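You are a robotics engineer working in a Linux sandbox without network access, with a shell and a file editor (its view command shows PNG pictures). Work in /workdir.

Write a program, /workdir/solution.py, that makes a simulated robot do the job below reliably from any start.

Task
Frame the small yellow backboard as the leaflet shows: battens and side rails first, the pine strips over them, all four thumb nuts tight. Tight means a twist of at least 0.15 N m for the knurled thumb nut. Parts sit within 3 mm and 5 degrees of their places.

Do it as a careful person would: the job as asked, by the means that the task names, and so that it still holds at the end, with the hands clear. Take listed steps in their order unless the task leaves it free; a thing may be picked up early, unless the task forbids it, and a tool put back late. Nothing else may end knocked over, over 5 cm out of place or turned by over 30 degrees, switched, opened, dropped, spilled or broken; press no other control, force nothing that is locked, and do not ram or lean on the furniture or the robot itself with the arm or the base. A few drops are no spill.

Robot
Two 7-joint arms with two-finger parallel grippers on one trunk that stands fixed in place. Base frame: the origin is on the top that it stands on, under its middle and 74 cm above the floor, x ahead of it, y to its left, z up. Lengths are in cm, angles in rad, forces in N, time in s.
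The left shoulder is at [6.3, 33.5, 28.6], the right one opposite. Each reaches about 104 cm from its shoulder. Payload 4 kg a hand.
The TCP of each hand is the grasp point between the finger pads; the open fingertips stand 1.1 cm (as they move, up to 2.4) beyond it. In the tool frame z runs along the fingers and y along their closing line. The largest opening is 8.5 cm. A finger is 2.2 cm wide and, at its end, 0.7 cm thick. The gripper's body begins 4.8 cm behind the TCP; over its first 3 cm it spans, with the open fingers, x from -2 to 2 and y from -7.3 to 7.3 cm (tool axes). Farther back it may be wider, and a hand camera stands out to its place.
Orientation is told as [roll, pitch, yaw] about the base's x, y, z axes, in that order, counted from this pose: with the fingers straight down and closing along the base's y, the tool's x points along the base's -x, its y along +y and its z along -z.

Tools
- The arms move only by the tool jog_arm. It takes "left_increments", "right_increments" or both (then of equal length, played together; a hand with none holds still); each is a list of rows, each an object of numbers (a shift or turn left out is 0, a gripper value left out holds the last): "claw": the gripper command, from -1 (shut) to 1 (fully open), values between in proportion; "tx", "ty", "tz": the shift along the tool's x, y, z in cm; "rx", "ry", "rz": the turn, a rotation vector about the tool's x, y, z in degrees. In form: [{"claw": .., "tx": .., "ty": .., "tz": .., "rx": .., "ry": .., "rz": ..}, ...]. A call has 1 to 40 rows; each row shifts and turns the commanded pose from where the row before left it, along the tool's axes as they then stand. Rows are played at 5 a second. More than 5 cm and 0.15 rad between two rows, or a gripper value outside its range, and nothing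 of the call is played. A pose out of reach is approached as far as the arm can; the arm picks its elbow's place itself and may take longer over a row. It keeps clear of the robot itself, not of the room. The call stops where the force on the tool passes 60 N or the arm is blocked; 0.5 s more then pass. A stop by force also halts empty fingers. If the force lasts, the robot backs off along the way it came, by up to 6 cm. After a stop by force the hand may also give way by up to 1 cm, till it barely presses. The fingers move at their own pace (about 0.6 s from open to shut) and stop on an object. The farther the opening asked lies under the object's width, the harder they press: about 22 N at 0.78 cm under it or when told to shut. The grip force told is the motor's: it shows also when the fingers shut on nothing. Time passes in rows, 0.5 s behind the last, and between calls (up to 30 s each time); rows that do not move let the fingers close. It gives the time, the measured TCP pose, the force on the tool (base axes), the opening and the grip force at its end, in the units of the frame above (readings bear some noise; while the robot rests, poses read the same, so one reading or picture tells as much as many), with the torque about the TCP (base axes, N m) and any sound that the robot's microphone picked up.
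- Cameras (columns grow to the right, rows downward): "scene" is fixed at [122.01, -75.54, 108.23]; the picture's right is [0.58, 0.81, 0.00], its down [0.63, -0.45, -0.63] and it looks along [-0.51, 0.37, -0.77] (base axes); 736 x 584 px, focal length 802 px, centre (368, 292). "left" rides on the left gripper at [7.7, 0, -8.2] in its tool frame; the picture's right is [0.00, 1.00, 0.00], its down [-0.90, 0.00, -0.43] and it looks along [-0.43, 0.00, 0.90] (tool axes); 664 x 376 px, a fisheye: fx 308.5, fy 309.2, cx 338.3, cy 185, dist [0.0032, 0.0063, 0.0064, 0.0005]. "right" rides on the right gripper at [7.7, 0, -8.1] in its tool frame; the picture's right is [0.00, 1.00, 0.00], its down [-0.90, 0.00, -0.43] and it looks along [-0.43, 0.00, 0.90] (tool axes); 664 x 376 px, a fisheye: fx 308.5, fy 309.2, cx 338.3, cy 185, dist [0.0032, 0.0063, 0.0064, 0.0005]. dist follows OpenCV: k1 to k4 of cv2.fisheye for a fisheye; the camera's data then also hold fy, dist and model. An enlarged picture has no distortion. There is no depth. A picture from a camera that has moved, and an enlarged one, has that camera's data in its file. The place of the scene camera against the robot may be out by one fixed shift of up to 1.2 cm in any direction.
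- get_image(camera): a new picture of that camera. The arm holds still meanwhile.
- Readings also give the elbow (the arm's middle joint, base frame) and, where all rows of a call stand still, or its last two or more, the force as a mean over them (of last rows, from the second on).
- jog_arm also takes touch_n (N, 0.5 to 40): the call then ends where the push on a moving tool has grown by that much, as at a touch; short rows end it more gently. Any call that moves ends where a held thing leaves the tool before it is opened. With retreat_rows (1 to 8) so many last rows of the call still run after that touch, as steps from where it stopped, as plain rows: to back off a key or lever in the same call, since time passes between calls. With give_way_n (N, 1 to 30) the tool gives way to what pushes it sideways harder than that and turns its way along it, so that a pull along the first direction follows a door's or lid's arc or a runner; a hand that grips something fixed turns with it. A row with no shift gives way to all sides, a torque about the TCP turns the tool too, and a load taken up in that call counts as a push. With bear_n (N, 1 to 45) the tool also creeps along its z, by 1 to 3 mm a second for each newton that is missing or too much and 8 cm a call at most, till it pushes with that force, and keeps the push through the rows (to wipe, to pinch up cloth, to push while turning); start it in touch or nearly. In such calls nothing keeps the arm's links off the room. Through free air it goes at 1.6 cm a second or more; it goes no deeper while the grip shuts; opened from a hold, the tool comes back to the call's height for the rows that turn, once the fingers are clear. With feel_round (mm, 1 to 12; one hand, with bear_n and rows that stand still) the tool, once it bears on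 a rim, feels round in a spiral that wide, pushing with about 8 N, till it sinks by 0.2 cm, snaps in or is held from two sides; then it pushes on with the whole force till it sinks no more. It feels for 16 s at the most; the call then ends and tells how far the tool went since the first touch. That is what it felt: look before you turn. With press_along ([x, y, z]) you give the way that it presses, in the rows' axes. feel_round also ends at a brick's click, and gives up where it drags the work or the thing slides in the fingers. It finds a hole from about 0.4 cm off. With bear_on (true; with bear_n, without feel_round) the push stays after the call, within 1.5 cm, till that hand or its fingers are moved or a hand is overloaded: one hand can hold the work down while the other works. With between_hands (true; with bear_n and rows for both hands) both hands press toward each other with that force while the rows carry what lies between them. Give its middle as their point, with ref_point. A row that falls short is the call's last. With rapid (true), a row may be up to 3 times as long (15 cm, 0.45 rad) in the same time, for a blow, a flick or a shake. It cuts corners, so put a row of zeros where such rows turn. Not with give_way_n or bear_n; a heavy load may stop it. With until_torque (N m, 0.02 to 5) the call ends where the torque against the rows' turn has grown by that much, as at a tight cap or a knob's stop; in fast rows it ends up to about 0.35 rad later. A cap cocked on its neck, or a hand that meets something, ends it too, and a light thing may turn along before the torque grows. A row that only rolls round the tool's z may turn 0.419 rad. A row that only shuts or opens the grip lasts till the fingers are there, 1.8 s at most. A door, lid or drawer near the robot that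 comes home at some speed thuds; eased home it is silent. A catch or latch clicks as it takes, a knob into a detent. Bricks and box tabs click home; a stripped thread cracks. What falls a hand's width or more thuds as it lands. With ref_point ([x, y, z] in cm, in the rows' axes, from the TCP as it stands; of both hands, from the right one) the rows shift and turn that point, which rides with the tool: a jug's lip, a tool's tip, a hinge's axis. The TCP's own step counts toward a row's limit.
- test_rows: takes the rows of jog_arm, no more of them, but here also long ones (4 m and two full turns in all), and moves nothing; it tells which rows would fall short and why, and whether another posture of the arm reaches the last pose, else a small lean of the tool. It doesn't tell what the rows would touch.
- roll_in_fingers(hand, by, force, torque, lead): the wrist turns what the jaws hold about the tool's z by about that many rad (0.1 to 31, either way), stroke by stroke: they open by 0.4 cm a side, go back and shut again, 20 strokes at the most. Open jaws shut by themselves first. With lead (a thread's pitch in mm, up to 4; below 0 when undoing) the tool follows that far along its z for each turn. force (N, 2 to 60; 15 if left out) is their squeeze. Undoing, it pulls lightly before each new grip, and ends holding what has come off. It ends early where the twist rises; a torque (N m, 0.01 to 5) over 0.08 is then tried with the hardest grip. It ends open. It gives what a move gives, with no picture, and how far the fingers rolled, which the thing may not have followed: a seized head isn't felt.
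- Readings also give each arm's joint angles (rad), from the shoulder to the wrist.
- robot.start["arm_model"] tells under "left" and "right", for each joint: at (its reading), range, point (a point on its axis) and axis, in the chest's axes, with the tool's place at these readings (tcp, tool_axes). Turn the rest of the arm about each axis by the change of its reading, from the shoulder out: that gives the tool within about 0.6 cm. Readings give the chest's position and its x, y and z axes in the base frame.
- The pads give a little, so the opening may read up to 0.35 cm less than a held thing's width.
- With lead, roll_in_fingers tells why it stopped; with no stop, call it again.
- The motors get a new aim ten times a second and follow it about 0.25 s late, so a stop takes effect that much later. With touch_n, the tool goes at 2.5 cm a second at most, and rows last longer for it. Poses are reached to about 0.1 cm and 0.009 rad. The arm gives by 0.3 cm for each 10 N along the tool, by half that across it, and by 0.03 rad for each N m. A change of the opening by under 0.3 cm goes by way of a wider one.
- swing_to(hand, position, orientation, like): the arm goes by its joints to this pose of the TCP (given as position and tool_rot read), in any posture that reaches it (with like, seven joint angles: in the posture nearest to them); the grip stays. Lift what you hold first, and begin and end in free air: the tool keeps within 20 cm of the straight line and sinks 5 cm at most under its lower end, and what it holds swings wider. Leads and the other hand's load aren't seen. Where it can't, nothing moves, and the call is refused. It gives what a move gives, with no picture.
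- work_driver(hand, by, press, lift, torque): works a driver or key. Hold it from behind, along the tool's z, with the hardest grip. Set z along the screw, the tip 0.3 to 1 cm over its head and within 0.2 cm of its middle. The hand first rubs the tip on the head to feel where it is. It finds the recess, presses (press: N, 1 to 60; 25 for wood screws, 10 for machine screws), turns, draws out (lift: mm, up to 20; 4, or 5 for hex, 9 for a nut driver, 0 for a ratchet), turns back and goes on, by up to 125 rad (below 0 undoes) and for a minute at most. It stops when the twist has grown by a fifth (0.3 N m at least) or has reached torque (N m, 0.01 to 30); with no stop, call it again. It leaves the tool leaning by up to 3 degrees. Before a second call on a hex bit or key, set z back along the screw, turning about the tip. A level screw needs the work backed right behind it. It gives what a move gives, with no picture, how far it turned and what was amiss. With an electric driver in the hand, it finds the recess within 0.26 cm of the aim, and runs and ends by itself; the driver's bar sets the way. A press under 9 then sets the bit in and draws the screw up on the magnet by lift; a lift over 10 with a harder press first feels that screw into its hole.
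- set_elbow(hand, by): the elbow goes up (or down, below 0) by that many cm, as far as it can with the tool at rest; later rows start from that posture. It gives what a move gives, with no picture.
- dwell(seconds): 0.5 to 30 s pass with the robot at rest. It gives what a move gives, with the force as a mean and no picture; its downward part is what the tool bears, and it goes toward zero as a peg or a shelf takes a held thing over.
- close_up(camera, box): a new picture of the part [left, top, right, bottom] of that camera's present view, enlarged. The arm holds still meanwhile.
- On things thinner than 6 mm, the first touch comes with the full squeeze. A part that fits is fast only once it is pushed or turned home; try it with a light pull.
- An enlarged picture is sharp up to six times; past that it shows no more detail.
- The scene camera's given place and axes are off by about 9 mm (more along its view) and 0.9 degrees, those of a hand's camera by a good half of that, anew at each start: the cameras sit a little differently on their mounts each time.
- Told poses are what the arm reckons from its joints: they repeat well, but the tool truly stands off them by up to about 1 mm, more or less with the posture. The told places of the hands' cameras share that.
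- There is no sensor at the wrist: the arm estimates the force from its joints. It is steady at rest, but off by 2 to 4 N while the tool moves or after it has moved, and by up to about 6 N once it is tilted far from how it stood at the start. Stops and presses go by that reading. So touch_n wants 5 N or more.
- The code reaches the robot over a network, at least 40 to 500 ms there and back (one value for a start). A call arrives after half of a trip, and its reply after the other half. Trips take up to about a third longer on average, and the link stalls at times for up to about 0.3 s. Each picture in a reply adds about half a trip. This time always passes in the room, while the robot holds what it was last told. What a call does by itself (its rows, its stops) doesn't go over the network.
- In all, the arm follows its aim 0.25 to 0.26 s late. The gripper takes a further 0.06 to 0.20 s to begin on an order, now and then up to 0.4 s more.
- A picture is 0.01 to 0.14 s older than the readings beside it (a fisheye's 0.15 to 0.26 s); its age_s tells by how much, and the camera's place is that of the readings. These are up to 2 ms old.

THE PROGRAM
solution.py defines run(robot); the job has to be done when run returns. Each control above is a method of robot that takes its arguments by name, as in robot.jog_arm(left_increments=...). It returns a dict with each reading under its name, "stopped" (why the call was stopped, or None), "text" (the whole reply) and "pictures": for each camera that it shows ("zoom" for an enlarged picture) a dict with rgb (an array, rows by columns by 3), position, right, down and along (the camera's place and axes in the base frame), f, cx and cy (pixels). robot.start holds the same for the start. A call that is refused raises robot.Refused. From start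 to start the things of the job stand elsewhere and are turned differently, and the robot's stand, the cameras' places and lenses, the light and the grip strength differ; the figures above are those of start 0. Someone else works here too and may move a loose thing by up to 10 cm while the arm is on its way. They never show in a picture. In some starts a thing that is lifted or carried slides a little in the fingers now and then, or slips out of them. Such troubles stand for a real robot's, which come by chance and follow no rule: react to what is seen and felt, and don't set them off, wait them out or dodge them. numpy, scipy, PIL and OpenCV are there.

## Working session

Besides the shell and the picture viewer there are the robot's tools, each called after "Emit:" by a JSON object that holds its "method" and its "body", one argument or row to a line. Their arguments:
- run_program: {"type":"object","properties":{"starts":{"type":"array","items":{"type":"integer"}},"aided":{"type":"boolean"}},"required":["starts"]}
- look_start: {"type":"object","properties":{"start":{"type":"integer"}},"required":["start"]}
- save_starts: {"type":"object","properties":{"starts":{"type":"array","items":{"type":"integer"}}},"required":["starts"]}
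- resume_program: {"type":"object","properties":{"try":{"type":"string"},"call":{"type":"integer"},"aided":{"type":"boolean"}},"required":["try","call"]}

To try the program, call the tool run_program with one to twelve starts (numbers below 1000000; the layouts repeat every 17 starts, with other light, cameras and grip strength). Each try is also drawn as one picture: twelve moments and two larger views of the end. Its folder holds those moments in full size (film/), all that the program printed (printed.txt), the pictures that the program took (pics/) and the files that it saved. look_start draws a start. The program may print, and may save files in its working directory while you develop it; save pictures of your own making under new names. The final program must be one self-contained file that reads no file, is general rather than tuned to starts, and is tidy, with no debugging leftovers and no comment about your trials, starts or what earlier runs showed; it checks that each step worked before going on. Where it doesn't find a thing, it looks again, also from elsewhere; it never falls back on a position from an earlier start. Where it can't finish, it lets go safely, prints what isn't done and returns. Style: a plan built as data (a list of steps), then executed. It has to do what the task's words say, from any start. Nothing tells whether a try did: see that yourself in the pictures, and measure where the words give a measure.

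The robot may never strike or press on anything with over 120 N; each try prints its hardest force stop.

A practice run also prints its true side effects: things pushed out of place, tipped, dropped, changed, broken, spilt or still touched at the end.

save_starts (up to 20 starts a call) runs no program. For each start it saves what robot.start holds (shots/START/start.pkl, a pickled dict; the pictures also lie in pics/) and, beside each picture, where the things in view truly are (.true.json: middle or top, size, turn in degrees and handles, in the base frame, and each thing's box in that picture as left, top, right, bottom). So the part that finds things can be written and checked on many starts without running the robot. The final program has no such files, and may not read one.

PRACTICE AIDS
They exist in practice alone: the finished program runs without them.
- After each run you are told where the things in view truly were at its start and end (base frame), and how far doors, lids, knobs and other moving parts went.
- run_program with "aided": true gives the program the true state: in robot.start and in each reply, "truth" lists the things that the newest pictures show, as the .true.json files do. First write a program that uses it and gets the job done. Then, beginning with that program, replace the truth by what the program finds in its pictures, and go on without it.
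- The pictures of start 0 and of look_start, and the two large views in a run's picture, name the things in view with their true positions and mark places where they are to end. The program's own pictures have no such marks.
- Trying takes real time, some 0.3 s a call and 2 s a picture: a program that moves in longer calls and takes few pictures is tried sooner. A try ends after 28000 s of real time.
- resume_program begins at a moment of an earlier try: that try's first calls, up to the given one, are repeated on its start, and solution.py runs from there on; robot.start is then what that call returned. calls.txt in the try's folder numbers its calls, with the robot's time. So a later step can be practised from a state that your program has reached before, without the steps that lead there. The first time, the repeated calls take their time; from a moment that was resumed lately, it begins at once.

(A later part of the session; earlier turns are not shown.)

Emit:
{"method": "run_program", "body": {
  "starts": [1034,1035,1036,1037,1038,1039,1040,1041]
}}

```text
start 1034: the program ran to its end; ended at 1502 s after 551 calls; force stops 0; side effects: none; picture: runs/034_start1034/film.png
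truly, at the start (base frame, cm): small yellow backboard middle [53.5, -13.1, 3.4], turned 0.0 degrees; yellow frame batten middle [34.5, -17.5, 1.8], turned 90.0 degrees; yellow frame batten middle [72.5, -17.7, 1.8], turned 90.0 degrees; brown side rail middle [29.0, -17.5, 1.8], turned 90.0 degrees; brown side rail middle [78.0, -17.7, 1.8], turned 90.0 degrees; short pine cover strip middle [23.5, -17.5, 1.5], turned 90.0 degrees; short pine cover strip middle [83.1, -23.6, 1.5], turned -88.0 degrees; long pine cover strip middle [18.0, -17.5, 1.5], turned 90.0 degrees; long pine cover strip middle [89.0, -17.7, 1.5], turned 90.0 degrees; knurled thumb nut middle [24.0, -31.1, 1.5], turned 167.0 degrees; knurled thumb nut middle [52.2, -31.5, 1.5], turned 23.0 degrees; knurled thumb nut middle [63.6, -34.5, 0.8], turned -64.0 degrees; knurled thumb nut middle [67.0, -28.8, 1.5], turned 109.0 degrees; picture frame leaflet middle [60.9, 14.6, 13.3], turned -7.0 degrees; frame work board middle [53.5, -17.6, 0.5], turned 0.0 degrees
truly, at the end (base frame, cm): small yellow backboard middle [53.6, -13.1, 3.4], turned 0.0 degrees; yellow frame batten middle [53.6, -22.0, 2.7], turned 0.0 degrees; yellow frame batten middle [53.6, -4.3, 2.7], turned 180.0 degrees; brown side rail middle [40.8, -13.1, 2.7], turned 90.0 degrees; brown side rail middle [66.4, -13.1, 2.7], turned 90.0 degrees; short pine cover strip middle [40.8, -13.2, 4.2], turned 90.0 degrees; short pine cover strip middle [66.4, -13.2, 4.2], turned -90.0 degrees; long pine cover strip middle [53.6, -4.4, 4.2], turned 0.0 degrees; long pine cover strip middle [53.6, -22.0, 4.2], turned 0.0 degrees; knurled thumb nut middle [40.8, -21.9, 5.4], turned -144.0 degrees; knurled thumb nut middle [40.8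, -4.3, 5.4], turned 25.0 degrees; knurled thumb nut middle [66.4, -21.9, 5.4], turned -18.0 degrees; knurled thumb nut middle [66.4, -4.3, 5.4], turned 82.0 degrees; frame work board middle [53.5, -17.6, 0.5], turned 0.0 degrees
fit side rail: the part slipped out of the fingers
fit nut: the part slipped out of the fingers
The backboard is framed and all four nuts are tight.

start 1035: the program ran to its end; ended at 1615 s after 614 calls; force stops 0; side effects: none; picture: runs/034_start1035/film.png
truly, at the start (base frame, cm): small yellow backboard middle [52.9, -12.5, 3.4], turned 2.0 degrees; yellow frame batten middle [34.0, -17.6, 1.8], turned 92.0 degrees; yellow frame batten middle [72.0, -16.5, 1.8], turned 92.0 degrees; brown side rail middle [28.5, -17.7, 1.8], turned 92.0 degrees; brown side rail middle [77.5, -16.3, 1.8], turned 92.0 degrees; short pine cover strip middle [23.0, -17.9, 1.5], turned 92.0 degrees; short pine cover strip middle [95.9, -13.1, 1.1], turned -70.0 degrees; long pine cover strip middle [17.1, -22.8, 1.5], turned 90.0 degrees; long pine cover strip middle [87.7, -10.2, 1.5], turned 97.0 degrees; knurled thumb nut middle [46.3, -26.2, 1.5], turned 1.0 degrees; knurled thumb nut middle [39.6, -34.4, 0.8], turned 74.0 degrees; knurled thumb nut middle [54.3, -28.3, 1.5], turned 176.0 degrees; knurled thumb nut middle [62.8, -31.6, 1.5], turned -82.0 degrees; picture frame leaflet middle [60.8, 12.7, 13.3], turned 0.0 degrees; frame work board middle [53.0, -17.0, 0.5], turned 2.0 degrees
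truly, at the end (base frame, cm): small yellow backboard middle [52.7, -12.5, 3.4], turned 1.0 degrees; yellow frame batten middle [52.8, -21.4, 2.7], turned -179.0 degrees; yellow frame batten middle [52.6, -3.7, 2.7], turned -179.0 degrees; brown side rail middle [40.0, -12.8, 2.7], turned -89.0 degrees; brown side rail middle [65.5, -12.4, 2.7], turned 91.0 degrees; short pine cover strip middle [39.9, -12.8, 4.2], turned 91.0 degrees; short pine cover strip middle [65.5, -12.4, 4.2], turned -89.0 degrees; long pine cover strip middle [52.6, -3.7, 4.2], turned -179.0 degrees; long pine cover strip middle [52.8, -21.4, 4.2], turned -179.0 degrees; knurled thumb nut middle [39.8, -3.9, 5.4], turned 80.0 degrees; knurled thumb nut middle [65.6, -21.2, 5.4], turned 118.0 degrees; knurled thumb nut middle [65.4, -3.6, 5.4], turned 159.0 degrees; knurled thumb nut middle [40.0, -21.5, 5.4], turned -112.0 degrees; frame work board middle [53.0, -17.0, 0.5], turned 2.0 degrees; picture frame leaflet middle [60.8, 12.7, 13.3], turned 0.0 degrees
fit batten: the part slipped out of the fingers
fit batten: the part slipped out of the fingers
The backboard is framed and all four nuts are tight.

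start 1036: the program ran to its end; ended at 1604 s after 517 calls; force stops 0; side effects: none; picture: runs/034_start1036/film.png
truly, at the start (base frame, cm): small yellow backboard middle [52.0, -12.5, 3.4], turned 0.0 degrees; yellow frame batten middle [33.0, -17.0, 1.8], turned 90.0 degrees; yellow frame batten middle [71.0, -17.0, 1.8], turned 90.0 degrees; brown side rail middle [28.8, -9.5, 1.8], turned -91.0 degrees; brown side rail middle [76.5, -17.0, 1.8], turned 90.0 degrees; short pine cover strip middle [22.0, -17.0, 1.5], turned 90.0 degrees; short pine cover strip middle [82.0, -17.0, 1.5], turned 90.0 degrees; long pine cover strip middle [16.5, -17.0, 1.5], turned 90.0 degrees; long pine cover strip middle [94.1, -23.8, 1.2], turned 110.0 degrees; knurled thumb nut middle [38.0, -35.8, 0.6], turned 153.0 degrees; knurled thumb nut middle [48.5, -28.2, 1.5], turned 0.0 degrees; knurled thumb nut middle [71.2, -35.7, 0.6], turned 126.0 degrees; knurled thumb nut middle [57.4, -34.4, 0.6], turned -17.0 degrees; picture frame leaflet middle [58.7, 15.4, 13.3], turned -11.0 degrees; frame work board middle [52.0, -17.0, 0.5], turned 0.0 degrees
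truly, at the end (base frame, cm): small yellow backboard middle [51.9, -12.7, 3.4], turned 0.0 degrees; yellow frame batten middle [52.0, -21.5, 2.7], turned 0.0 degrees; yellow frame batten middle [51.8, -3.9, 2.7], turned -180.0 degrees; brown side rail middle [39.1, -12.8, 2.7], turned 91.0 degrees; brown side rail middle [64.7, -12.6, 2.7], turned 90.0 degrees; short pine cover strip middle [39.0, -12.8, 4.2], turned 90.0 degrees; short pine cover strip middle [64.7, -12.6, 4.2], turned -90.0 degrees; long pine cover strip middle [51.8, -3.9, 4.2], turned 0.0 degrees; long pine cover strip middle [52.0, -21.4, 4.2], turned -180.0 degrees; knurled thumb nut middle [39.1, -21.6, 5.4], turned 168.0 degrees; knurled thumb nut middle [39.0, -4.0, 5.4], turned -3.0 degrees; knurled thumb nut middle [64.6, -3.8, 5.4], turned 156.0 degrees; knurled thumb nut middle [64.7, -21.4, 5.4], turned 14.0 degrees; frame work board middle [52.0, -17.0, 0.5], turned 0.0 degrees
fit short strip: the fingers missed the short strip
The backboard is framed and all four nuts are tight.

start 1037: the program ran to its end; ended at 1792 s after 735 calls; force stops 0; side effects: none; picture: runs/034_start1037/film.png
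truly, at the start (base frame, cm): small yellow backboard middle [53.8, -12.8, 3.4], turned -3.0 degrees; yellow frame batten middle [33.0, -17.0, 1.8], turned 90.0 degrees; yellow frame batten middle [71.0, -17.0, 1.8], turned 90.0 degrees; brown side rail middle [28.2, -9.1, 1.8], turned 86.0 degrees; brown side rail middle [76.5, -17.0, 1.8], turned 90.0 degrees; short pine cover strip middle [22.0, -17.0, 1.5], turned 90.0 degrees; short pine cover strip middle [82.0, -17.0, 1.5], turned 90.0 degrees; long pine cover strip middle [17.0, -23.4, 1.5], turned -86.0 degrees; long pine cover strip middle [90.5, -25.4, 1.5], turned -71.0 degrees; knurled thumb nut middle [43.7, -28.3, 1.5], turned 144.0 degrees; knurled thumb nut middle [27.2, -30.5, 1.5], turned 174.0 degrees; knurled thumb nut middle [66.7, -27.6, 1.5], turned 20.0 degrees; knurled thumb nut middle [58.9, -35.2, 0.6], turned -44.0 degrees; picture frame leaflet middle [53.7, 13.7, 13.3], turned -5.0 degrees; frame work board middle [52.0, -17.0, 0.5], turned 0.0 degrees
truly, at the end (base frame, cm): small yellow backboard middle [53.5, -12.9, 3.4], turned -4.0 degrees; yellow frame batten middle [53.0, -21.7, 2.7], turned 176.0 degrees; yellow frame batten middle [54.1, -4.1, 2.7], turned 176.0 degrees; brown side rail middle [40.8, -12.0, 2.7], turned 86.0 degrees; brown side rail middle [66.3, -13.8, 2.7], turned 86.0 degrees; short pine cover strip middle [66.3, -13.8, 4.2], turned 86.0 degrees; short pine cover strip middle [40.8, -12.0, 4.2], turned 86.0 degrees; long pine cover strip middle [53.0, -21.7, 4.2], turned 176.0 degrees; long pine cover strip middle [54.2, -4.1, 4.2], turned -4.0 degrees; knurled thumb nut middle [40.2, -20.8, 5.4], turned 11.0 degrees; knurled thumb nut middle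 [41.4, -3.3, 5.4], turned 174.0 degrees; knurled thumb nut middle [65.7, -22.6, 5.4], turned 32.0 degrees; knurled thumb nut middle [66.9, -5.0, 5.4], turned 0.0 degrees; frame work board middle [52.0, -17.0, 0.5], turned 0.0 degrees; picture frame leaflet middle [53.7, 13.7, 13.3], turned -5.0 degrees
fit side rail: the fingers missed the side rail
fit long strip: the part slipped out of the fingers
fit nut: the part slipped out of the fingers
fit nut: the part slipped out of the fingers
The backboard is framed and all four nuts are tight.

start 1038: the program ran to its end; ended at 1732 s after 530 calls; force stops 0; side effects: none; picture: runs/034_start1038/film.png
truly, at the start (base frame, cm): small yellow backboard middle [52.0, -12.5, 3.4], turned 0.0 degrees; yellow frame batten middle [33.0, -17.0, 1.8], turned 90.0 degrees; yellow frame batten middle [71.0, -17.0, 1.8], turned 90.0 degrees; brown side rail middle [27.3, -22.1, 1.8], turned -79.0 degrees; brown side rail middle [76.5, -17.0, 1.8], turned 90.0 degrees; short pine cover strip middle [22.0, -17.0, 1.5], turned 90.0 degrees; short pine cover strip middle [82.0, -17.0, 1.5], turned 90.0 degrees; long pine cover strip middle [16.5, -17.0, 1.5], turned 90.0 degrees; long pine cover strip middle [87.5, -17.0, 1.5], turned 90.0 degrees; knurled thumb nut middle [43.4, -25.6, 1.5], turned 73.0 degrees; knurled thumb nut middle [46.8, -31.9, 1.5], turned -175.0 degrees; knurled thumb nut middle [57.6, -35.3, 0.6], turned 59.0 degrees; knurled thumb nut middle [57.8, -28.1, 1.5], turned 79.0 degrees; picture frame leaflet middle [57.0, 12.2, 13.3], turned 3.0 degrees; frame work board middle [52.0, -17.0, 0.5], turned 0.0 degrees
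truly, at the end (base frame, cm): small yellow backboard middle [51.8, -12.4, 3.4], turned 0.0 degrees; yellow frame batten middle [51.8, -3.6, 2.7], turned 0.0 degrees; yellow frame batten middle [51.8, -21.2, 2.7], turned 180.0 degrees; brown side rail middle [39.0, -12.4, 2.7], turned -90.0 degrees; brown side rail middle [64.6, -12.4, 2.7], turned 90.0 degrees; short pine cover strip middle [64.6, -12.5, 4.2], turned 89.0 degrees; short pine cover strip middle [38.9, -12.4, 4.2], turned 90.0 degrees; long pine cover strip middle [51.7, -21.2, 4.2], turned 0.0 degrees; long pine cover strip middle [51.8, -3.6, 4.2], turned 0.0 degrees; knurled thumb nut middle [38.9, -21.1, 5.4], turned 128.0 degrees; knurled thumb nut middle [64.6, -3.6, 5.4], turned 177.0 degrees; knurled thumb nut middle [39.0, -3.5, 5.4], turned 130.0 degrees; knurled thumb nut middle [64.5, -21.2, 5.4], turned 40.0 degrees; frame work board middle [52.0, -17.0, 0.5], turned 0.0 degrees; picture frame leaflet middle [57.0, 12.2, 13.3], turned 3.0 degrees
fit long strip: the fingers missed the long strip
fit long strip: the long strip sits askew in the fingers
The backboard is framed and all four nuts are tight.

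start 1039: the program ran to its end; ended at 1413 s after 490 calls; force stops 0; side effects: none; picture: runs/034_start1039/film.png
truly, at the start (base frame, cm): small yellow backboard middle [52.0, -12.5, 3.4], turned 0.0 degrees; yellow frame batten middle [33.0, -17.0, 1.8], turned 90.0 degrees; yellow frame batten middle [71.0, -17.0, 1.8], turned 90.0 degrees; brown side rail middle [27.5, -17.0, 1.8], turned 90.0 degrees; brown side rail middle [76.2, -18.5, 1.8], turned 95.0 degrees; short pine cover strip middle [22.0, -17.0, 1.5], turned 90.0 degrees; short pine cover strip middle [82.0, -17.0, 1.5], turned 90.0 degrees; long pine cover strip middle [10.4, -15.2, 1.2], turned -89.0 degrees; long pine cover strip middle [92.4, -14.3, 1.4], turned -74.0 degrees; knurled thumb nut middle [39.1, -35.7, 0.6], turned 124.0 degrees; knurled thumb nut middle [32.4, -35.2, 0.6], turned -121.0 degrees; knurled thumb nut middle [67.3, -35.7, 0.6], turned 120.0 degrees; knurled thumb nut middle [61.3, -30.5, 1.5], turned 83.0 degrees; picture frame leaflet middle [58.5, 14.6, 13.3], turned 5.0 degrees; frame work board middle [52.0, -17.0, 0.5], turned 0.0 degrees
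truly, at the end (base frame, cm): small yellow backboard middle [51.8, -12.6, 3.4], turned 0.0 degrees; yellow frame batten middle [51.8, -21.4, 2.7], turned 0.0 degrees; yellow frame batten middle [51.9, -3.7, 2.7], turned 180.0 degrees; brown side rail middle [39.1, -12.5, 2.7], turned -90.0 degrees; brown side rail middle [64.7, -12.6, 2.7], turned 90.0 degrees; short pine cover strip middle [39.0, -12.5, 4.2], turned 90.0 degrees; short pine cover strip middle [64.6, -12.6, 4.2], turned 90.0 degrees; long pine cover strip middle [51.9, -3.8, 4.2], turned 180.0 degrees; long pine cover strip middle [51.9, -21.3, 4.2], turned 0.0 degrees; knurled thumb nut middle [39.1, -3.7, 5.4], turned 171.0 degrees; knurled thumb nut middle [39.0, -21.3, 5.4], turned -91.0 degrees; knurled thumb nut middle [64.6, -21.4, 5.4], turned 138.0 degrees; knurled thumb nut middle [64.7, -3.8, 5.4], turned 69.0 degrees; frame work board middle [52.0, -17.0, 0.5], turned 0.0 degrees
The backboard is framed and all four nuts are tight.

start 1040: the program ran to its end; ended at 1513 s after 524 calls; force stops 0; side effects: none; picture: runs/034_start1040/film.png
truly, at the start (base frame, cm): small yellow backboard middle [52.0, -12.5, 3.4], turned 0.0 degrees; yellow frame batten middle [33.0, -17.0, 1.8], turned 90.0 degrees; yellow frame batten middle [71.0, -17.0, 1.8], turned 90.0 degrees; brown side rail middle [27.5, -17.0, 1.8], turned 90.0 degrees; brown side rail middle [76.5, -17.0, 1.8], turned 90.0 degrees; short pine cover strip middle [22.0, -17.0, 1.5], turned 90.0 degrees; short pine cover strip middle [82.0, -17.0, 1.5], turned 90.0 degrees; long pine cover strip middle [15.1, -13.0, 1.5], turned 92.0 degrees; long pine cover strip middle [88.5, -13.1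, 1.5], turned -79.0 degrees; knurled thumb nut middle [41.6, -33.6, 1.1], turned -163.0 degrees; knurled thumb nut middle [43.8, -27.9, 1.5], turned 119.0 degrees; knurled thumb nut middle [71.1, -36.1, 0.6], turned -172.0 degrees; knurled thumb nut middle [61.8, -34.3, 1.2], turned 0.0 degrees; picture frame leaflet middle [44.5, 16.3, 13.3], turned -1.0 degrees; frame work board middle [52.0, -17.0, 0.5], turned 0.0 degrees
truly, at the end (base frame, cm): small yellow backboard middle [51.7, -12.8, 3.4], turned 0.0 degrees; yellow frame batten middle [51.8, -21.7, 2.7], turned 0.0 degrees; yellow frame batten middle [51.8, -4.0, 2.7], turned 180.0 degrees; brown side rail middle [39.0, -12.8, 2.7], turned -90.0 degrees; brown side rail middle [64.5, -12.9, 2.7], turned 90.0 degrees; short pine cover strip middle [38.9, -12.8, 4.2], turned 90.0 degrees; short pine cover strip middle [64.5, -12.9, 4.2], turned 90.0 degrees; long pine cover strip middle [51.8, -4.0, 4.2], turned 0.0 degrees; long pine cover strip middle [82.0, -12.4, 1.5], turned -95.0 degrees; knurled thumb nut middle [38.9, -21.6, 5.4], turned 92.0 degrees; knurled thumb nut middle [38.9, -4.0, 5.4], turned 167.0 degrees; knurled thumb nut middle [64.5, -4.0, 5.4], turned -134.0 degrees; knurled thumb nut middle [64.5, -21.6, 5.4], turned 111.0 degrees; frame work board middle [52.0, -17.0, 0.5], turned 0.0 degrees; picture frame leaflet middle [44.5, 16.3, 13.3], turned -1.0 degrees
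fit long strip: the part slipped out of the fingers
fit nut: the part slipped out of the fingers
The backboard is framed and all four nuts are tight.

start 1041: the program ran to its end; ended at 1423 s after 490 calls; force stops 0; side effects: none; picture: runs/034_start1041/film.png
truly, at the start (base frame, cm): small yellow backboard middle [52.0, -12.5, 3.4], turned 0.0 degrees; yellow frame batten middle [33.0, -17.0, 1.8], turned 90.0 degrees; yellow frame batten middle [71.0, -17.0, 1.8], turned 90.0 degrees; brown side rail middle [27.5, -17.0, 1.8], turned 90.0 degrees; brown side rail middle [76.5, -17.0, 1.8], turned 90.0 degrees; short pine cover strip middle [22.0, -17.0, 1.5], turned 90.0 degrees; short pine cover strip middle [82.3, -24.8, 1.5], turned 96.0 degrees; long pine cover strip middle [16.5, -17.0, 1.5], turned 90.0 degrees; long pine cover strip middle [97.2, -14.8, 1.2], turned 147.0 degrees; knurled thumb nut middle [41.4, -35.3, 0.6], turned -152.0 degrees; knurled thumb nut middle [49.4, -25.9, 1.5], turned -110.0 degrees; knurled thumb nut middle [61.3, -31.2, 1.5], turned 38.0 degrees; knurled thumb nut middle [66.2, -30.4, 1.5], turned -166.0 degrees; picture frame leaflet middle [44.1, 15.4, 13.3], turned 8.0 degrees; frame work board middle [52.0, -17.0, 0.5], turned 0.0 degrees
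truly, at the end (base frame, cm): small yellow backboard middle [52.0, -12.7, 3.4], turned 0.0 degrees; yellow frame batten middle [51.9, -21.5, 2.7], turned 0.0 degrees; yellow frame batten middle [52.0, -3.9, 2.7], turned 180.0 degrees; brown side rail middle [39.2, -12.7, 2.7], turned -91.0 degrees; brown side rail middle [64.8, -12.7, 2.7], turned 90.0 degrees; short pine cover strip middle [39.1, -12.6, 4.2], turned 90.0 degrees; short pine cover strip middle [64.8, -12.8, 4.2], turned 90.0 degrees; long pine cover strip middle [52.0, -3.9, 4.2], turned 0.0 degrees; long pine cover strip middle [51.9, -21.5, 4.2], turned 180.0 degrees; knurled thumb nut middle [39.1, -21.4, 5.4], turned -104.0 degrees; knurled thumb nut middle [39.2, -3.9, 5.4], turned -31.0 degrees; knurled thumb nut middle [64.7, -21.5, 5.4], turned 4.0 degrees; knurled thumb nut middle [64.8, -3.9, 5.4], turned 172.0 degrees; frame work board middle [52.0, -17.0, 0.5], turned 0.0 degrees; picture frame leaflet middle [44.1, 15.4, 13.3], turned 8.0 degrees
fit side rail: the fingers met something on the way to the side rail
The backboard is framed and all four nuts are tight.
```

View /workdir/runs/034_start1040/film.png

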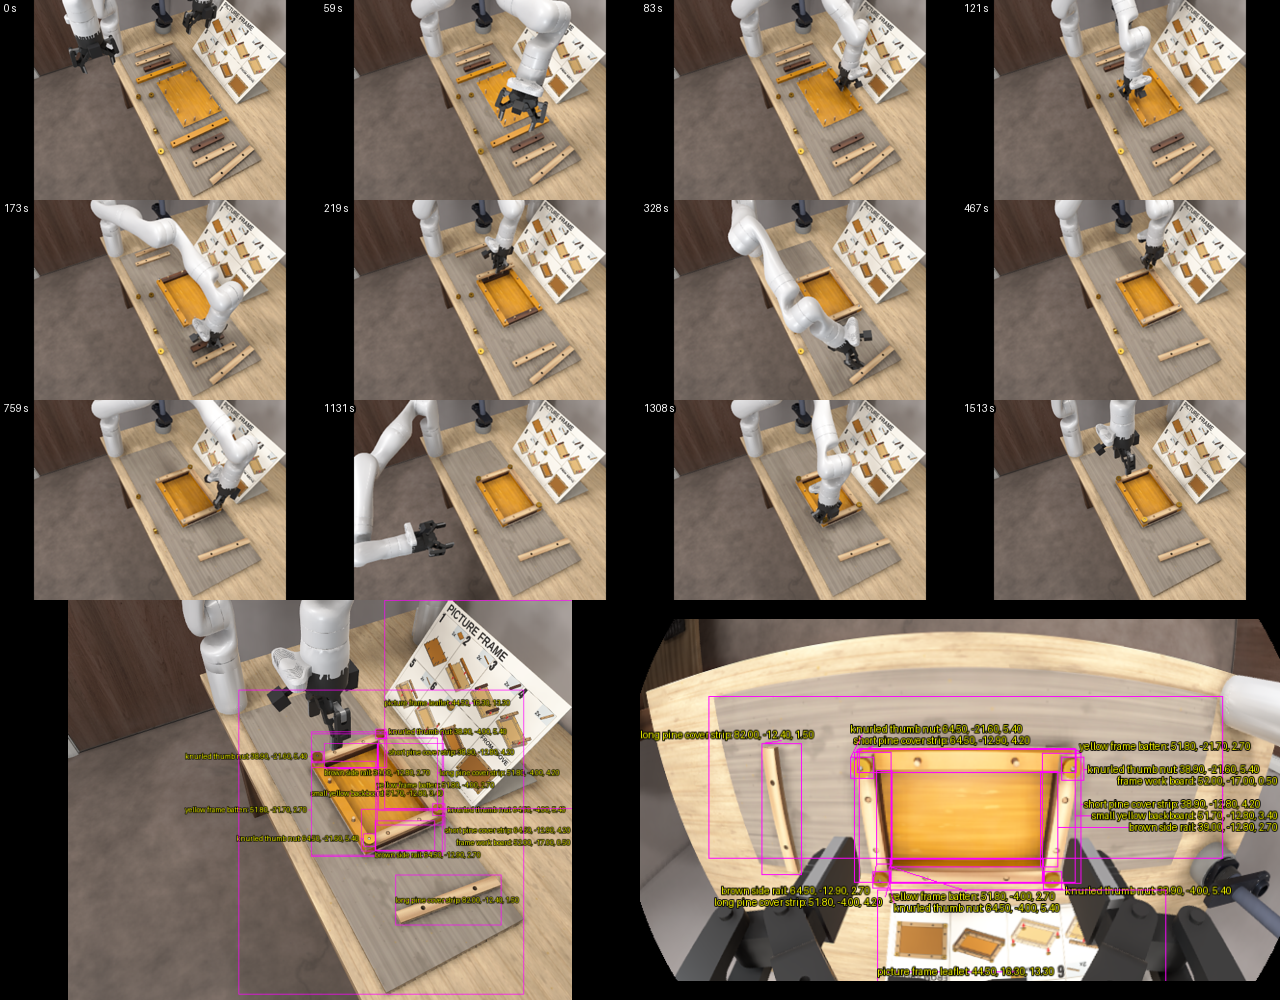

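```bash
cd /workdir; cat runs/034_start1040/printed.txt; ls runs/034_start1040 runs/034_start1040/pics | head -150; wc -l src/*.py
```

```text
fit long strip: the part slipped out of the fingers
fit nut: the part slipped out of the fingers
The backboard is framed and all four nuts are tight.
runs/034_start1040:
calls.txt
film
film.png
pics
printed.txt
solution.py

runs/034_start1040/pics:
000_left.json
000_left.png
000_right.json
000_right.png
000_scene.json
000_scene.png
007_zoom.json
007_zoom.png
011_zoom.json
011_zoom.png
015_zoom.json
015_zoom.png
018_zoom.json
018_zoom.png
022_zoom.json
022_zoom.png
025_zoom.json
025_zoom.png
029_zoom.json
029_zoom.png
034_zoom.json
034_zoom.png
044_zoom.json
044_zoom.png
048_zoom.json
048_zoom.png
057_zoom.json
057_zoom.png
062_zoom.json
062_zoom.png
073_zoom.json
073_zoom.png
076_zoom.json
076_zoom.png
085_zoom.json
085_zoom.png
090_zoom.json
090_zoom.png
099_zoom.json
099_zoom.png
103_zoom.json
103_zoom.png
113_zoom.json
113_zoom.png
117_zoom.json
117_zoom.png
126_zoom.json
126_zoom.png
129_zoom.json
129_zoom.png
139_zoom.json
139_zoom.png
143_zoom.json
143_zoom.png
152_zoom.json
152_zoom.png
155_zoom.json
155_zoom.png
170_zoom.json
170_zoom.png
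174_zoom.json
174_zoom.png
183_zoom.json
183_zoom.png
186_zoom.json
186_zoom.png
198_zoom.json
198_zoom.png
203_zoom.json
203_zoom.png
211_zoom.json
211_zoom.png
215_zoom.json
215_zoom.png
222_zoom.json
222_zoom.png
227_zoom.json
227_zoom.png
237_zoom.json
237_zoom.png
251_zoom.json
251_zoom.png
254_zoom.json
254_zoom.png
257_zoom.json
257_zoom.png
261_zoom.json
261_zoom.png
269_zoom.json
269_zoom.png
272_zoom.json
272_zoom.png
292_zoom.json
292_zoom.png
295_zoom.json
295_zoom.png
299_zoom.json
299_zoom.png
314_zoom.json
314_zoom.png
317_zoom.json
317_zoom.png
320_zoom.json
320_zoom.png
323_zoom.json
323_zoom.png
326_zoom.json
326_zoom.png
330_zoom.json
330_zoom.png
333_zoom.json
333_zoom.png
337_zoom.json
337_zoom.png
340_zoom.json
340_zoom.png
343_zoom.json
343_zoom.png
346_zoom.json
346_zoom.png
349_zoom.json
349_zoom.png
352_zoom.json
352_zoom.png
356_zoom.json
356_zoom.png
364_zoom.json
364_zoom.png
367_zoom.json
367_zoom.png
388_zoom.json
388_zoom.png
391_zoom.json
391_zoom.png
395_zoom.json
395_zoom.png
403_zoom.json
403_zoom.png
412_zoom.json
412_zoom.png
422_zoom.json
  101 src/a_head.py
  183 src/b_shapes.py
  166 src/c_vision.py
  292 src/d_find.py
  211 src/e_arm.py
  314 src/f_plan.py
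  731 src/g_job.py
 1998 total
```

```bash
cd /workdir; sed -n 1,400p src/g_job.py
```

```text
# ---------------------------------------------------------------- the job

# Where the camera stands to look the table over: place, yaw, lean, roll.
SURVEY = [((52, -28, 38), 90, 0, 0), ((41, -20, 43), 180, -9, 0), ((29, -8, 40), 270, 0, -11),
          ((52, -7, 36), 270, 0, 0), ((58, -21, 43), 180, 10, 0), ((85, -19, 43), 190, 22, 0),
          ((80, -30, 40), 130, 25, 0)]
HOME, HOME_JOINTS = [52, -26, 30], [0.15, 0.45, 0, 1.4, 0, 1.3, -1.7]
ATTEMPTS = 10
GUARD = 9.0         # the push (N) that ends a move which should touch nothing
TIGHT = 0.28        # the twist (N m) that the nuts get
PITCH = 1.0         # of their thread (mm)
STUD = Shape()
STUD.rods.append((0, 0, 0.3, -0.95, -0.15, ROUND))
STUD.add_circle(np.zeros(3), 0.2, 1, ROUND, 16)


def viewpoint(place, yaw, lean=0, roll=0):
    return drawn_in(tool_pose(place, yaw, lean, roll) @ frame(place=-CAMERA))


def slot(step):
    """A part's place in the backboard's frame."""
    return shift(step.x, step.y, step.z) @ turn('z', step.turn)


def engagement(step):
    """How far over its place a part first meets its pegs."""
    kind = KINDS[step.kind]
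    return (STUD_TOP if kind.stud_holes or step.kind == 'nut' else DOWEL_TOP) - step.z + kind.size[2] / 2


def handiest(poses, yaw=130):
    """The pose that leaves the last joint most room, with the camera away from the leaflet."""
    return min(poses, key=lambda pose: abs(posture(pose)[0, 3] - yaw))


def upright(place):
    """The tool straight down at a place, turned so that the wrist has a whole stroke before it."""
    return handiest([tool_pose(place, yaw) for yaw in range(0, 360, 5)], 160)


class Job:
    def __init__(self, robot):
        self.hand = Hand(robot)
        self.board = self.work_board = None
        self.loose, self.done = [], []
        self.part = self.held = self.width = None   # the part in the hand, its pose there, its width

    # ---- what stands where

    def supports(self):
        return Boxes([TABLE] + (self.work_board.boxes() + self.board.boxes()[:1] if self.work_board else []))

    def obstacles(self, but=None, extra=()):
        """The pegs, the parts, the rest of the robot, and the slope where the leaflet stands."""
        if self.work_board is None:
            return Boxes([*ROBOT, LEFT_HAND])
        leaflet = (self.work_board.pose @ shift(y=WORK_BOARD_SIZE[1] / 2 + 3.5) @ turn('x', -18) @ shift(0, 6, 13),
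                   np.array([30.0, 6.0, 15.0]))
        boxes = [box for part in self.loose if part is not but for box in part.boxes()[:4]]
        return Boxes([*boxes, *self.board.boxes()[1:], *ROBOT, LEFT_HAND, leaflet, *extra])

    def occluders(self, but=None):
        things = [thing for thing in self.loose + [self.board] if thing is not but and thing.score > 0]
        return [box for thing in things for box in thing.boxes()] + ROBOT

    def missing(self):
        kinds = [step.kind for step in PLAN if step.action == 'fit' and step not in self.done]
        for part in self.loose + ([self.part] if self.hand.holding else []):
            if part.score > 0 and part.kind in kinds:
                kinds.remove(part.kind)
        return kinds

    def rest(self, part, views):
        """Moves the part along the line of sight till it touches the surface that it is nearest to."""
        lowest = apply(part.pose, part_points(part))[:, 2].min()
        if not self.lay_level(part, views) and lowest < FACE + 0.45:
            floor = min((0, WORK_BOARD_SIZE[2], FACE), key=lambda height: abs(height - lowest))
            sight = part.place - np.mean([view.pose[:3, 3] for view in views], axis=0)
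            part.pose = frame(place=sight * (floor - lowest) / sight[2]) @ part.pose

    def lay_level(self, part, views):
        """Lays the part's pose level on what is under it; returns whether the views agree with that."""
        _, width, height = KINDS[part.kind].size
        if tilt(part.pose) < 35:
            roll = 180 * (part.kind == 'nut' and part.pose[2, 2] < 0)
        elif tilt(part.pose) > 70 and part.kind != 'nut':
            roll, height = 90, width
        else:
            return False
        lying = apply(part.pose, part.shape.core)
        floor = 0.0
        for board, size in ((self.work_board, WORK_BOARD_SIZE), (self.board, BACKBOARD_SIZE)):
            beyond = (abs(apply(invert(board.pose), lying)[:, :2]) - np.array(size[:2]) / 2).max(axis=1)
            if beyond[len(beyond) // 2] < 0:
                floor = board.place[2]
            elif beyond.min() < 1.0:
                return False
        eye = views[-1].pose[:3, 3]
        place = eye + (part.place - eye) * (floor + height / 2 - eye[2]) / (part.place[2] - eye[2])
        level = Thing(part.kind, part.shape, frame(place=place) @ turn('z', heading(part.pose)) @ turn('x', roll))
        freedom = np.array([3, 0.04, 3, 0.002, 0.3, 0.002]) if roll == 90 else LEVEL * (1, 1, 2, 1, 1, 1)
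        if fit(level, views, FINE, freedom, self.occluders(part)) > part.score - 0.05:
            part.pose, part.score = level.pose, level.score
        return part.pose is level.pose

    def search(self, views, heights=(2.3,)):
        """Seeks the missing parts in the views; each one found replaces a doubted one."""
        known = [part for part in self.loose if part.score > 0]
        known += [Thing('nut', SHAPES['nut'], self.board.pose @ slot(step) @ shift(z=0.9))
                  for step in self.done if step.kind == 'nut']
        found = find_parts(views, self.missing(), known, self.board, heights)
        for part in found:
            doubted = [old for old in self.loose if old.score == 0 and old.kind == part.kind]
            if doubted:
                self.loose.remove(min(doubted, key=lambda old: norm(old.place - part.place)))
            self.loose.append(part)
            self.rest(part, views)
        return found

    def recheck(self, parts, views):
        """Measures the parts anew, and doubts those that are no longer where they were."""
        for part in parts:
            others, freedom = self.occluders(part), LOOSE * (1, 1, 1, 0.4, 0.4, 1)
            steady, *tries = (Thing(part.kind, part.shape, part.pose @ turn('x', roll))
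                              for roll in ((0, 0, 180) if part.kind == 'nut' else (0, 0)))
            fit(steady, views, COARSE[2:], STEADY, others)
            fit(steady, views, FINE[2:], freedom, others)
            for free in tries:
                fit(free, views, COARSE, freedom, others)
            fresh = max(steady, *tries, key=lambda thing: thing.score + 0.03 * (thing is steady))
            if fresh.score > LIKELY:
                part.pose, part.score = fresh.pose, fresh.score
                self.rest(part, views)
            else:
                part.score = 0

    def look_from(self, *stance):
        """A wide view from a viewpoint, less what a held part hides."""
        hand = self.hand
        self.travel(viewpoint(*stance), None if hand.holding else WIDE_OPEN)
        view = hand.look(WIDE)
        if hand.holding:
            view.gripper += self.part.shape.boxes_at(hand.pose @ self.held)
        return view

    def survey(self, attempt=0):
        """Looks the whole table over, at each attempt from other places, and finds everything anew."""
        aside = (0, 0, 0) if attempt == 0 else (attempt % 3 * 1.5, 2 * (-1) ** attempt, -2)
        twist = 12 * (-1) ** attempt * (attempt > 0)
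        views = [self.look_from(np.add(place, aside), yaw + twist, lean, roll) for place, yaw, lean, roll in SURVEY]
        if not (self.find_board(views) if self.board else self.calibrate(views, 0.68 - 0.02 * attempt)):
            raise Setback('the backboard was not found')
        others = self.board.boxes() + ROBOT
        if self.work_board is None or fit(self.work_board, views, COARSE, LEVEL, others) < FOUND:
            self.work_board = find_work_board(views, others) or self.work_board
        if self.work_board is None:
            raise Setback('the work board was not found')
        self.loose = []
        self.search(views, (2.3, 3.5, 4.8, 6.0, 7.2))
        if not self.done:
            fit_mount([self.board] + [part for part in self.loose if tilt(part.pose) < 0.5], views, self.hand.mount)

    def calibrate(self, views, least):
        """Finds the backboard, and from its sightings how the camera really sits; returns whether that worked."""
        sightings, mount = {}, self.hand.mount
        mount[:] = np.eye(4)
        for error in (0, -1, 1, -2, 2, -3, 3):
            for view in views:
                board = view not in sightings and find_backboard(view, BACKBOARD, FACE + error)
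                if board and board.score > least:
                    sightings[view] = board
            if len(sightings) >= 3:
                break
        if len(sightings) >= 2:
            board = agree(list(sightings.items()), mount)
            fit_mount([board], views, mount)
            if rate(board, views) > least - 0.05:
                self.board = board
        return self.board is not None

    def refit_board(self, views, pose):
        board = Thing('backboard', self.board.shape, pose)
        if fit(board, views, COARSE, LEVEL * (1, 1, 3, 1, 1, 1), self.occluders(self.board)) > FOUND:
            self.board = board
        return self.board is board

    def find_board(self, views):
        """Measures the backboard where it was, or else wherever the views show it; returns whether they do."""
        if self.refit_board(views, self.board.pose):
            return True
        boards = [find_backboard(view, self.board.shape, FACE, (0, 1.8, 3.0)) for view in views]
        best = max(filter(None, boards), key=lambda board: board.score, default=None)
        if best is not None:
            self.board.pose = nearest_twin(shift(*best.place[:2], FACE) @ turn('z', heading(best.pose)),
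                                           self.board.pose)
            self.refit_board(views, self.board.pose)
        return best is not None

    def overlook(self, twist=0):
        """Measures the backboard from above; if it is not there, seeks it from the other viewpoints."""
        yaw = 180 + twist if twist else np.clip(heading(self.hand.pose @ DOWN) % 360, 80, 280)
        for stance in [(self.board.place + (0, 0, 33) + 9 * tool_pose((0, 0, 0), yaw)[:3, 0], yaw), *SURVEY]:
            view = self.look_from(*stance)
            if self.find_board([view]):
                return view
        raise Setback('the backboard was not found')

    def glance(self, step, twist):
        """The step's part if one look shows it on its pegs, and how far its highest end stands over its place."""
        nut, view = step.kind == 'nut', self.overlook(twist)
        place = self.board.pose @ slot(step)
        if nut:
            self.travel(swing(place[:3, 3], twist) @ upright(place[:3, 3]) @ shift(-1.5, 0, -6.5), WIDE_OPEN)
            view = self.hand.look(CLOSE)
            tries = [Thing('nut', SEATED_NUT, place), Thing('nut', SHAPES['nut'], place @ shift(z=0.6))]
        else:
            tries = [Thing(step.kind, SHAPES[step.kind], place @ shift(z=z) @ turn('y', pitch))
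                     for z, pitch in ((0, 0), (-1.2, 0), (0.8, -3), (0.8, 3), (engagement(step), 0))]
        freedom, others = LOOSE * (1, 1, 1, 0.1, 0.1 if nut else 0.2, 0.3), [] if nut else self.occluders()
        for part in tries:
            if fit(part, [view], COARSE[1:], freedom, others) > 0.85 and not nut:
                break
        part = max(tries, key=lambda part: part.score)
        error = to_twist(invert(place) @ part.pose)
        if part.score < 0.6 or norm(error[:2]) > 0.7 or error[2] < -0.5 or norm(error[3:]) > 0.2:
            return None, np.inf
        return part, error[2] + (0 if nut else abs(error[4]) * KINDS[step.kind].size[0] / 2)

    def sight(self, step):
        """The step's part if it is on its pegs, and whether it is right down; a doubt gets more looks."""
        seen = None
        for twist in (0, -50, 50):
            part, gap = self.glance(step, twist)
            if gap < (0.35 if step.kind == 'nut' else 0.75):
                return part, True
            seen = seen or part
        return seen, False

    # ---- moving about

    def route(self, goal, opening):
        """Poses that lead to the goal clear of everything, no higher over things than it takes; or None."""
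        start = self.hand.pose
        points = gripper_points(round(max(self.hand.opening, opening or 0), 1))[::2]
        if self.hand.holding:
            points = np.vstack([points, apply(self.held, part_points(self.part))])
        around = self.supports(), self.obstacles()

        def gaps(pose):
            return np.concatenate([boxes.gaps(apply(pose, points)) for boxes in around])

        def is_clear(first, last):
            return all((gaps(pose) > needs).all() for pose in stages(first, last))

        if self.hand.holding and self.part.kind == 'nut':
            poses = plan_low_way(start, goal, lambda pose: gaps(pose).min())
            if poses:
                return poses
        at_ends = np.minimum(gaps(start), gaps(goal)) - 0.1
        needs = np.minimum(at_ends, np.clip(at_ends.min(), 0.4, 1.0))
        for rise, detour in sorted(itertools.product((0, 1.5, 3, 4.5, 6, 8, 11, 15, 20), DETOURS),
                                   key=lambda way: way[0] + way[1].cost):
            height = min(start[2, 3], goal[2, 3]) + rise
            poses = [drawn_in(shift(z=height - pose[2, 3]) @ pose) if height > pose[2, 3] + 0.01 else pose
                     for pose in (start, goal)]
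            poses[1:1] = detour.through(*poses)
            if in_reach(poses[1:-1]).all() and all(map(is_clear, poses, poses[1:])):
                return [pose for pose in poses if pose is not start and pose is not goal] + [goal]
        return None

    def travel(self, goal, opening=None):
        hand = self.hand
        hand.lift_elbow()
        poses = self.route(goal, opening)
        if poses is None:
            raise Setback('there is no clear way for the hand')
        hand.move(*poses, opening=opening)
        if 0.6 < norm(hand.pose[:3, 3] - goal[:3, 3]) < 4.0:
            hand.move(goal)
        if norm(hand.pose[:3, 3] - goal[:3, 3]) > 2.0:
            raise Setback('the arm fell short')

    def swing_home(self):
        self.hand.call('swing_to', hand='right', position=HOME, orientation=[0, 0, np.pi / 2], like=HOME_JOINTS)

    def go_home(self):
        """Brings the empty hand high over the work, with the arm in its usual posture."""
        hand = self.hand
        with contextlib.suppress(Setback):
            self.travel(tool_pose(HOME, 90), WIDE_OPEN)
        if hand.pose[2, 3] < HOME[2] - 2:
            hand.rise(HOME[2] - hand.pose[2, 3], step=3)
        self.swing_home()

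    def get_ready(self):
        """Parks the left hand high up beside the leaflet and brings the right one over the work."""
        hand = self.hand
        hand.call('jog_arm', **{
            side + '_increments': [{'tz': float(hand.pose_of(side)[2, 3] - height) / 8}] * 8
            for side, height in (('left', 40), ('right', 38))})
        left = hand.pose_of('left')
        way = left[:3, :3].T @ (LEFT_PARK - left[:3, 3])
        count = int(norm(way) / 4) + 1
        hand.call('jog_arm', left_increments=[dict(zip(('tx', 'ty', 'tz'), map(float, way / count)))] * count)
        self.swing_home()

    def free_hand(self):
        """Lays down what the hand holds, where it is if no better place is to be had, and draws the hand up."""
        hand = self.hand
        if hand.holding:
            with contextlib.suppress(Setback):
                return self.set_down()
        if hand.holding:
            self.let_down(shift(z=-apply(hand.pose @ self.held, part_points(self.part))[:, 2].min()) @ hand.pose)
        elif hand.pose[2, 3] < 12:
            hand.let_go(max(hand.opening, 3.4))
            hand.move(approach(hand.pose, 5), step=1.5)

    # ---- taking a part

    def grasps(self, part):
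        return plan_grasps(part, self.supports(), self.obstacles(part), self.hand.pose)

    def grasp_for(self, part):
        for grasp in itertools.islice(self.grasps(part), 25):
            if self.hand.can_follow(lookout(grasp.pose), approach(grasp.pose, 3), grasp.pose):
                return grasp
        return None

    def takeable(self, step):
        """The loose parts that are in sight, but for a nut on the step's stud, which is not pulled at."""
        place = apply(self.board.pose, (step.x, step.y, step.z))
        return [part for part in self.loose
                if part.score > 0 and not (part.kind == step.kind == 'nut' and norm(part.place - place) < 1.0)]

    def in_the_way(self, step):
        """The loose parts that lie where the step's part and the fingers go, or stand up over the pegs."""
        length, width, height = KINDS[step.kind].size
        over = self.board.pose @ slot(step) @ shift(z=10.6 - height / 2)
        zone = Boxes([(over, (length / 2, width / 2, 10)), (over, (2.8, 2.6, 10)),
                      (self.board.pose @ shift(z=STUD_TOP + 10), (*np.divide(BACKBOARD_SIZE[:2], 2), 10))])
        return [part for part in self.takeable(step) if zone.clearance(apply(part.pose, part_points(part))) < 0]

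    def choose(self, step):
        """The part to take next: one that is in the way, or else the handiest of the step's kind."""
        place = apply(self.board.pose, (step.x, step.y, step.z))
        parts = self.in_the_way(step) or [part for part in self.takeable(step) if part.kind == step.kind]
        if not parts:
            raise Setback(f'no {step.kind} is in sight')
        return min(parts, key=lambda part: next((grasp.cost for grasp in self.grasps(part)), 99)
                   + norm(part.place - place) / 30)

    def look_closely(self, part, pose):
        """Measures the part from over a tool pose; returns it, or the one found in its stead, if any."""
        self.travel(lookout(pose), WIDE_OPEN)
        if self.hand.wrist_is_over:
            self.go_home()
            self.travel(lookout(pose), WIDE_OPEN)
        views = [self.hand.look(TALL)]
        if part.kind == 'nut' and tilt(part.pose) > 8:
            twists = (-70, 70) if posture(pose)[0, 3] > 180 else (70, -70)
            others = [shift(z=4) @ swing(part.place, twist) @ lookout(pose) for twist in twists]
            for other in [other for other in others if in_reach(other)[0]][:1]:
                self.travel(other)
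                views.append(self.hand.look(TALL))
        near = [other for other in self.loose if other is part
                or other.score > 0 and Boxes(other.boxes()).clearance([part.place]) < 5
                and views[0].shows(apply(other.pose, other.shape.core)).mean() > 0.7]
        self.recheck(near, views)
        return next((other for other in [part] + self.search(views) if other.kind == part.kind and other.score), None)

    def look_around(self, part):
        """Seeks a part that is not where it was thought to be, from the nearest of the high viewpoints."""
        view = self.look_from(*min(SURVEY, key=lambda stance: norm((stance[0] - part.place)[:2])))
        for other in self.search([view]):
            if other.kind == part.kind:
                return other
        raise Setback(f'the {part.kind} is no longer where it was')

    def shove_for(self, part, grasp):
        """A shove that makes the part easier to take, if it needs one and there is one."""
        cost, shove = grasp.cost if grasp else np.inf, None
        if cost > AWKWARD and part.kind != 'nut' and norm(part.place - SHOULDER) > 82:
            shove = plan_hook(part, cost, self.supports(), self.obstacles(part), self.hand.pose)
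        if cost > HOPELESS and not shove:
            edges = [board.boxes()[0] for board in (self.work_board, self.board)
                     if board.place[2] > part.place[2] - 0.15]
            shove = plan_drag(part, self.work_board, self.supports(), self.obstacles(part, edges))
        return shove

    def shove(self, part, shove):
        """Draws the part along with the shut fingers, set on top of it or hooked behind it."""
        hand = self.hand
        self.travel(shift(z=2.5) @ shove.pose, 0.0)
        hand.move(shove.pose, step=0.4, touch_n=6.0)
        rows = rows_through([frame(place=share * shove.way) @ hand.pose
                             for share in np.linspace(0, 1, int(norm(shove.way) / 0.3) + 2)])
```

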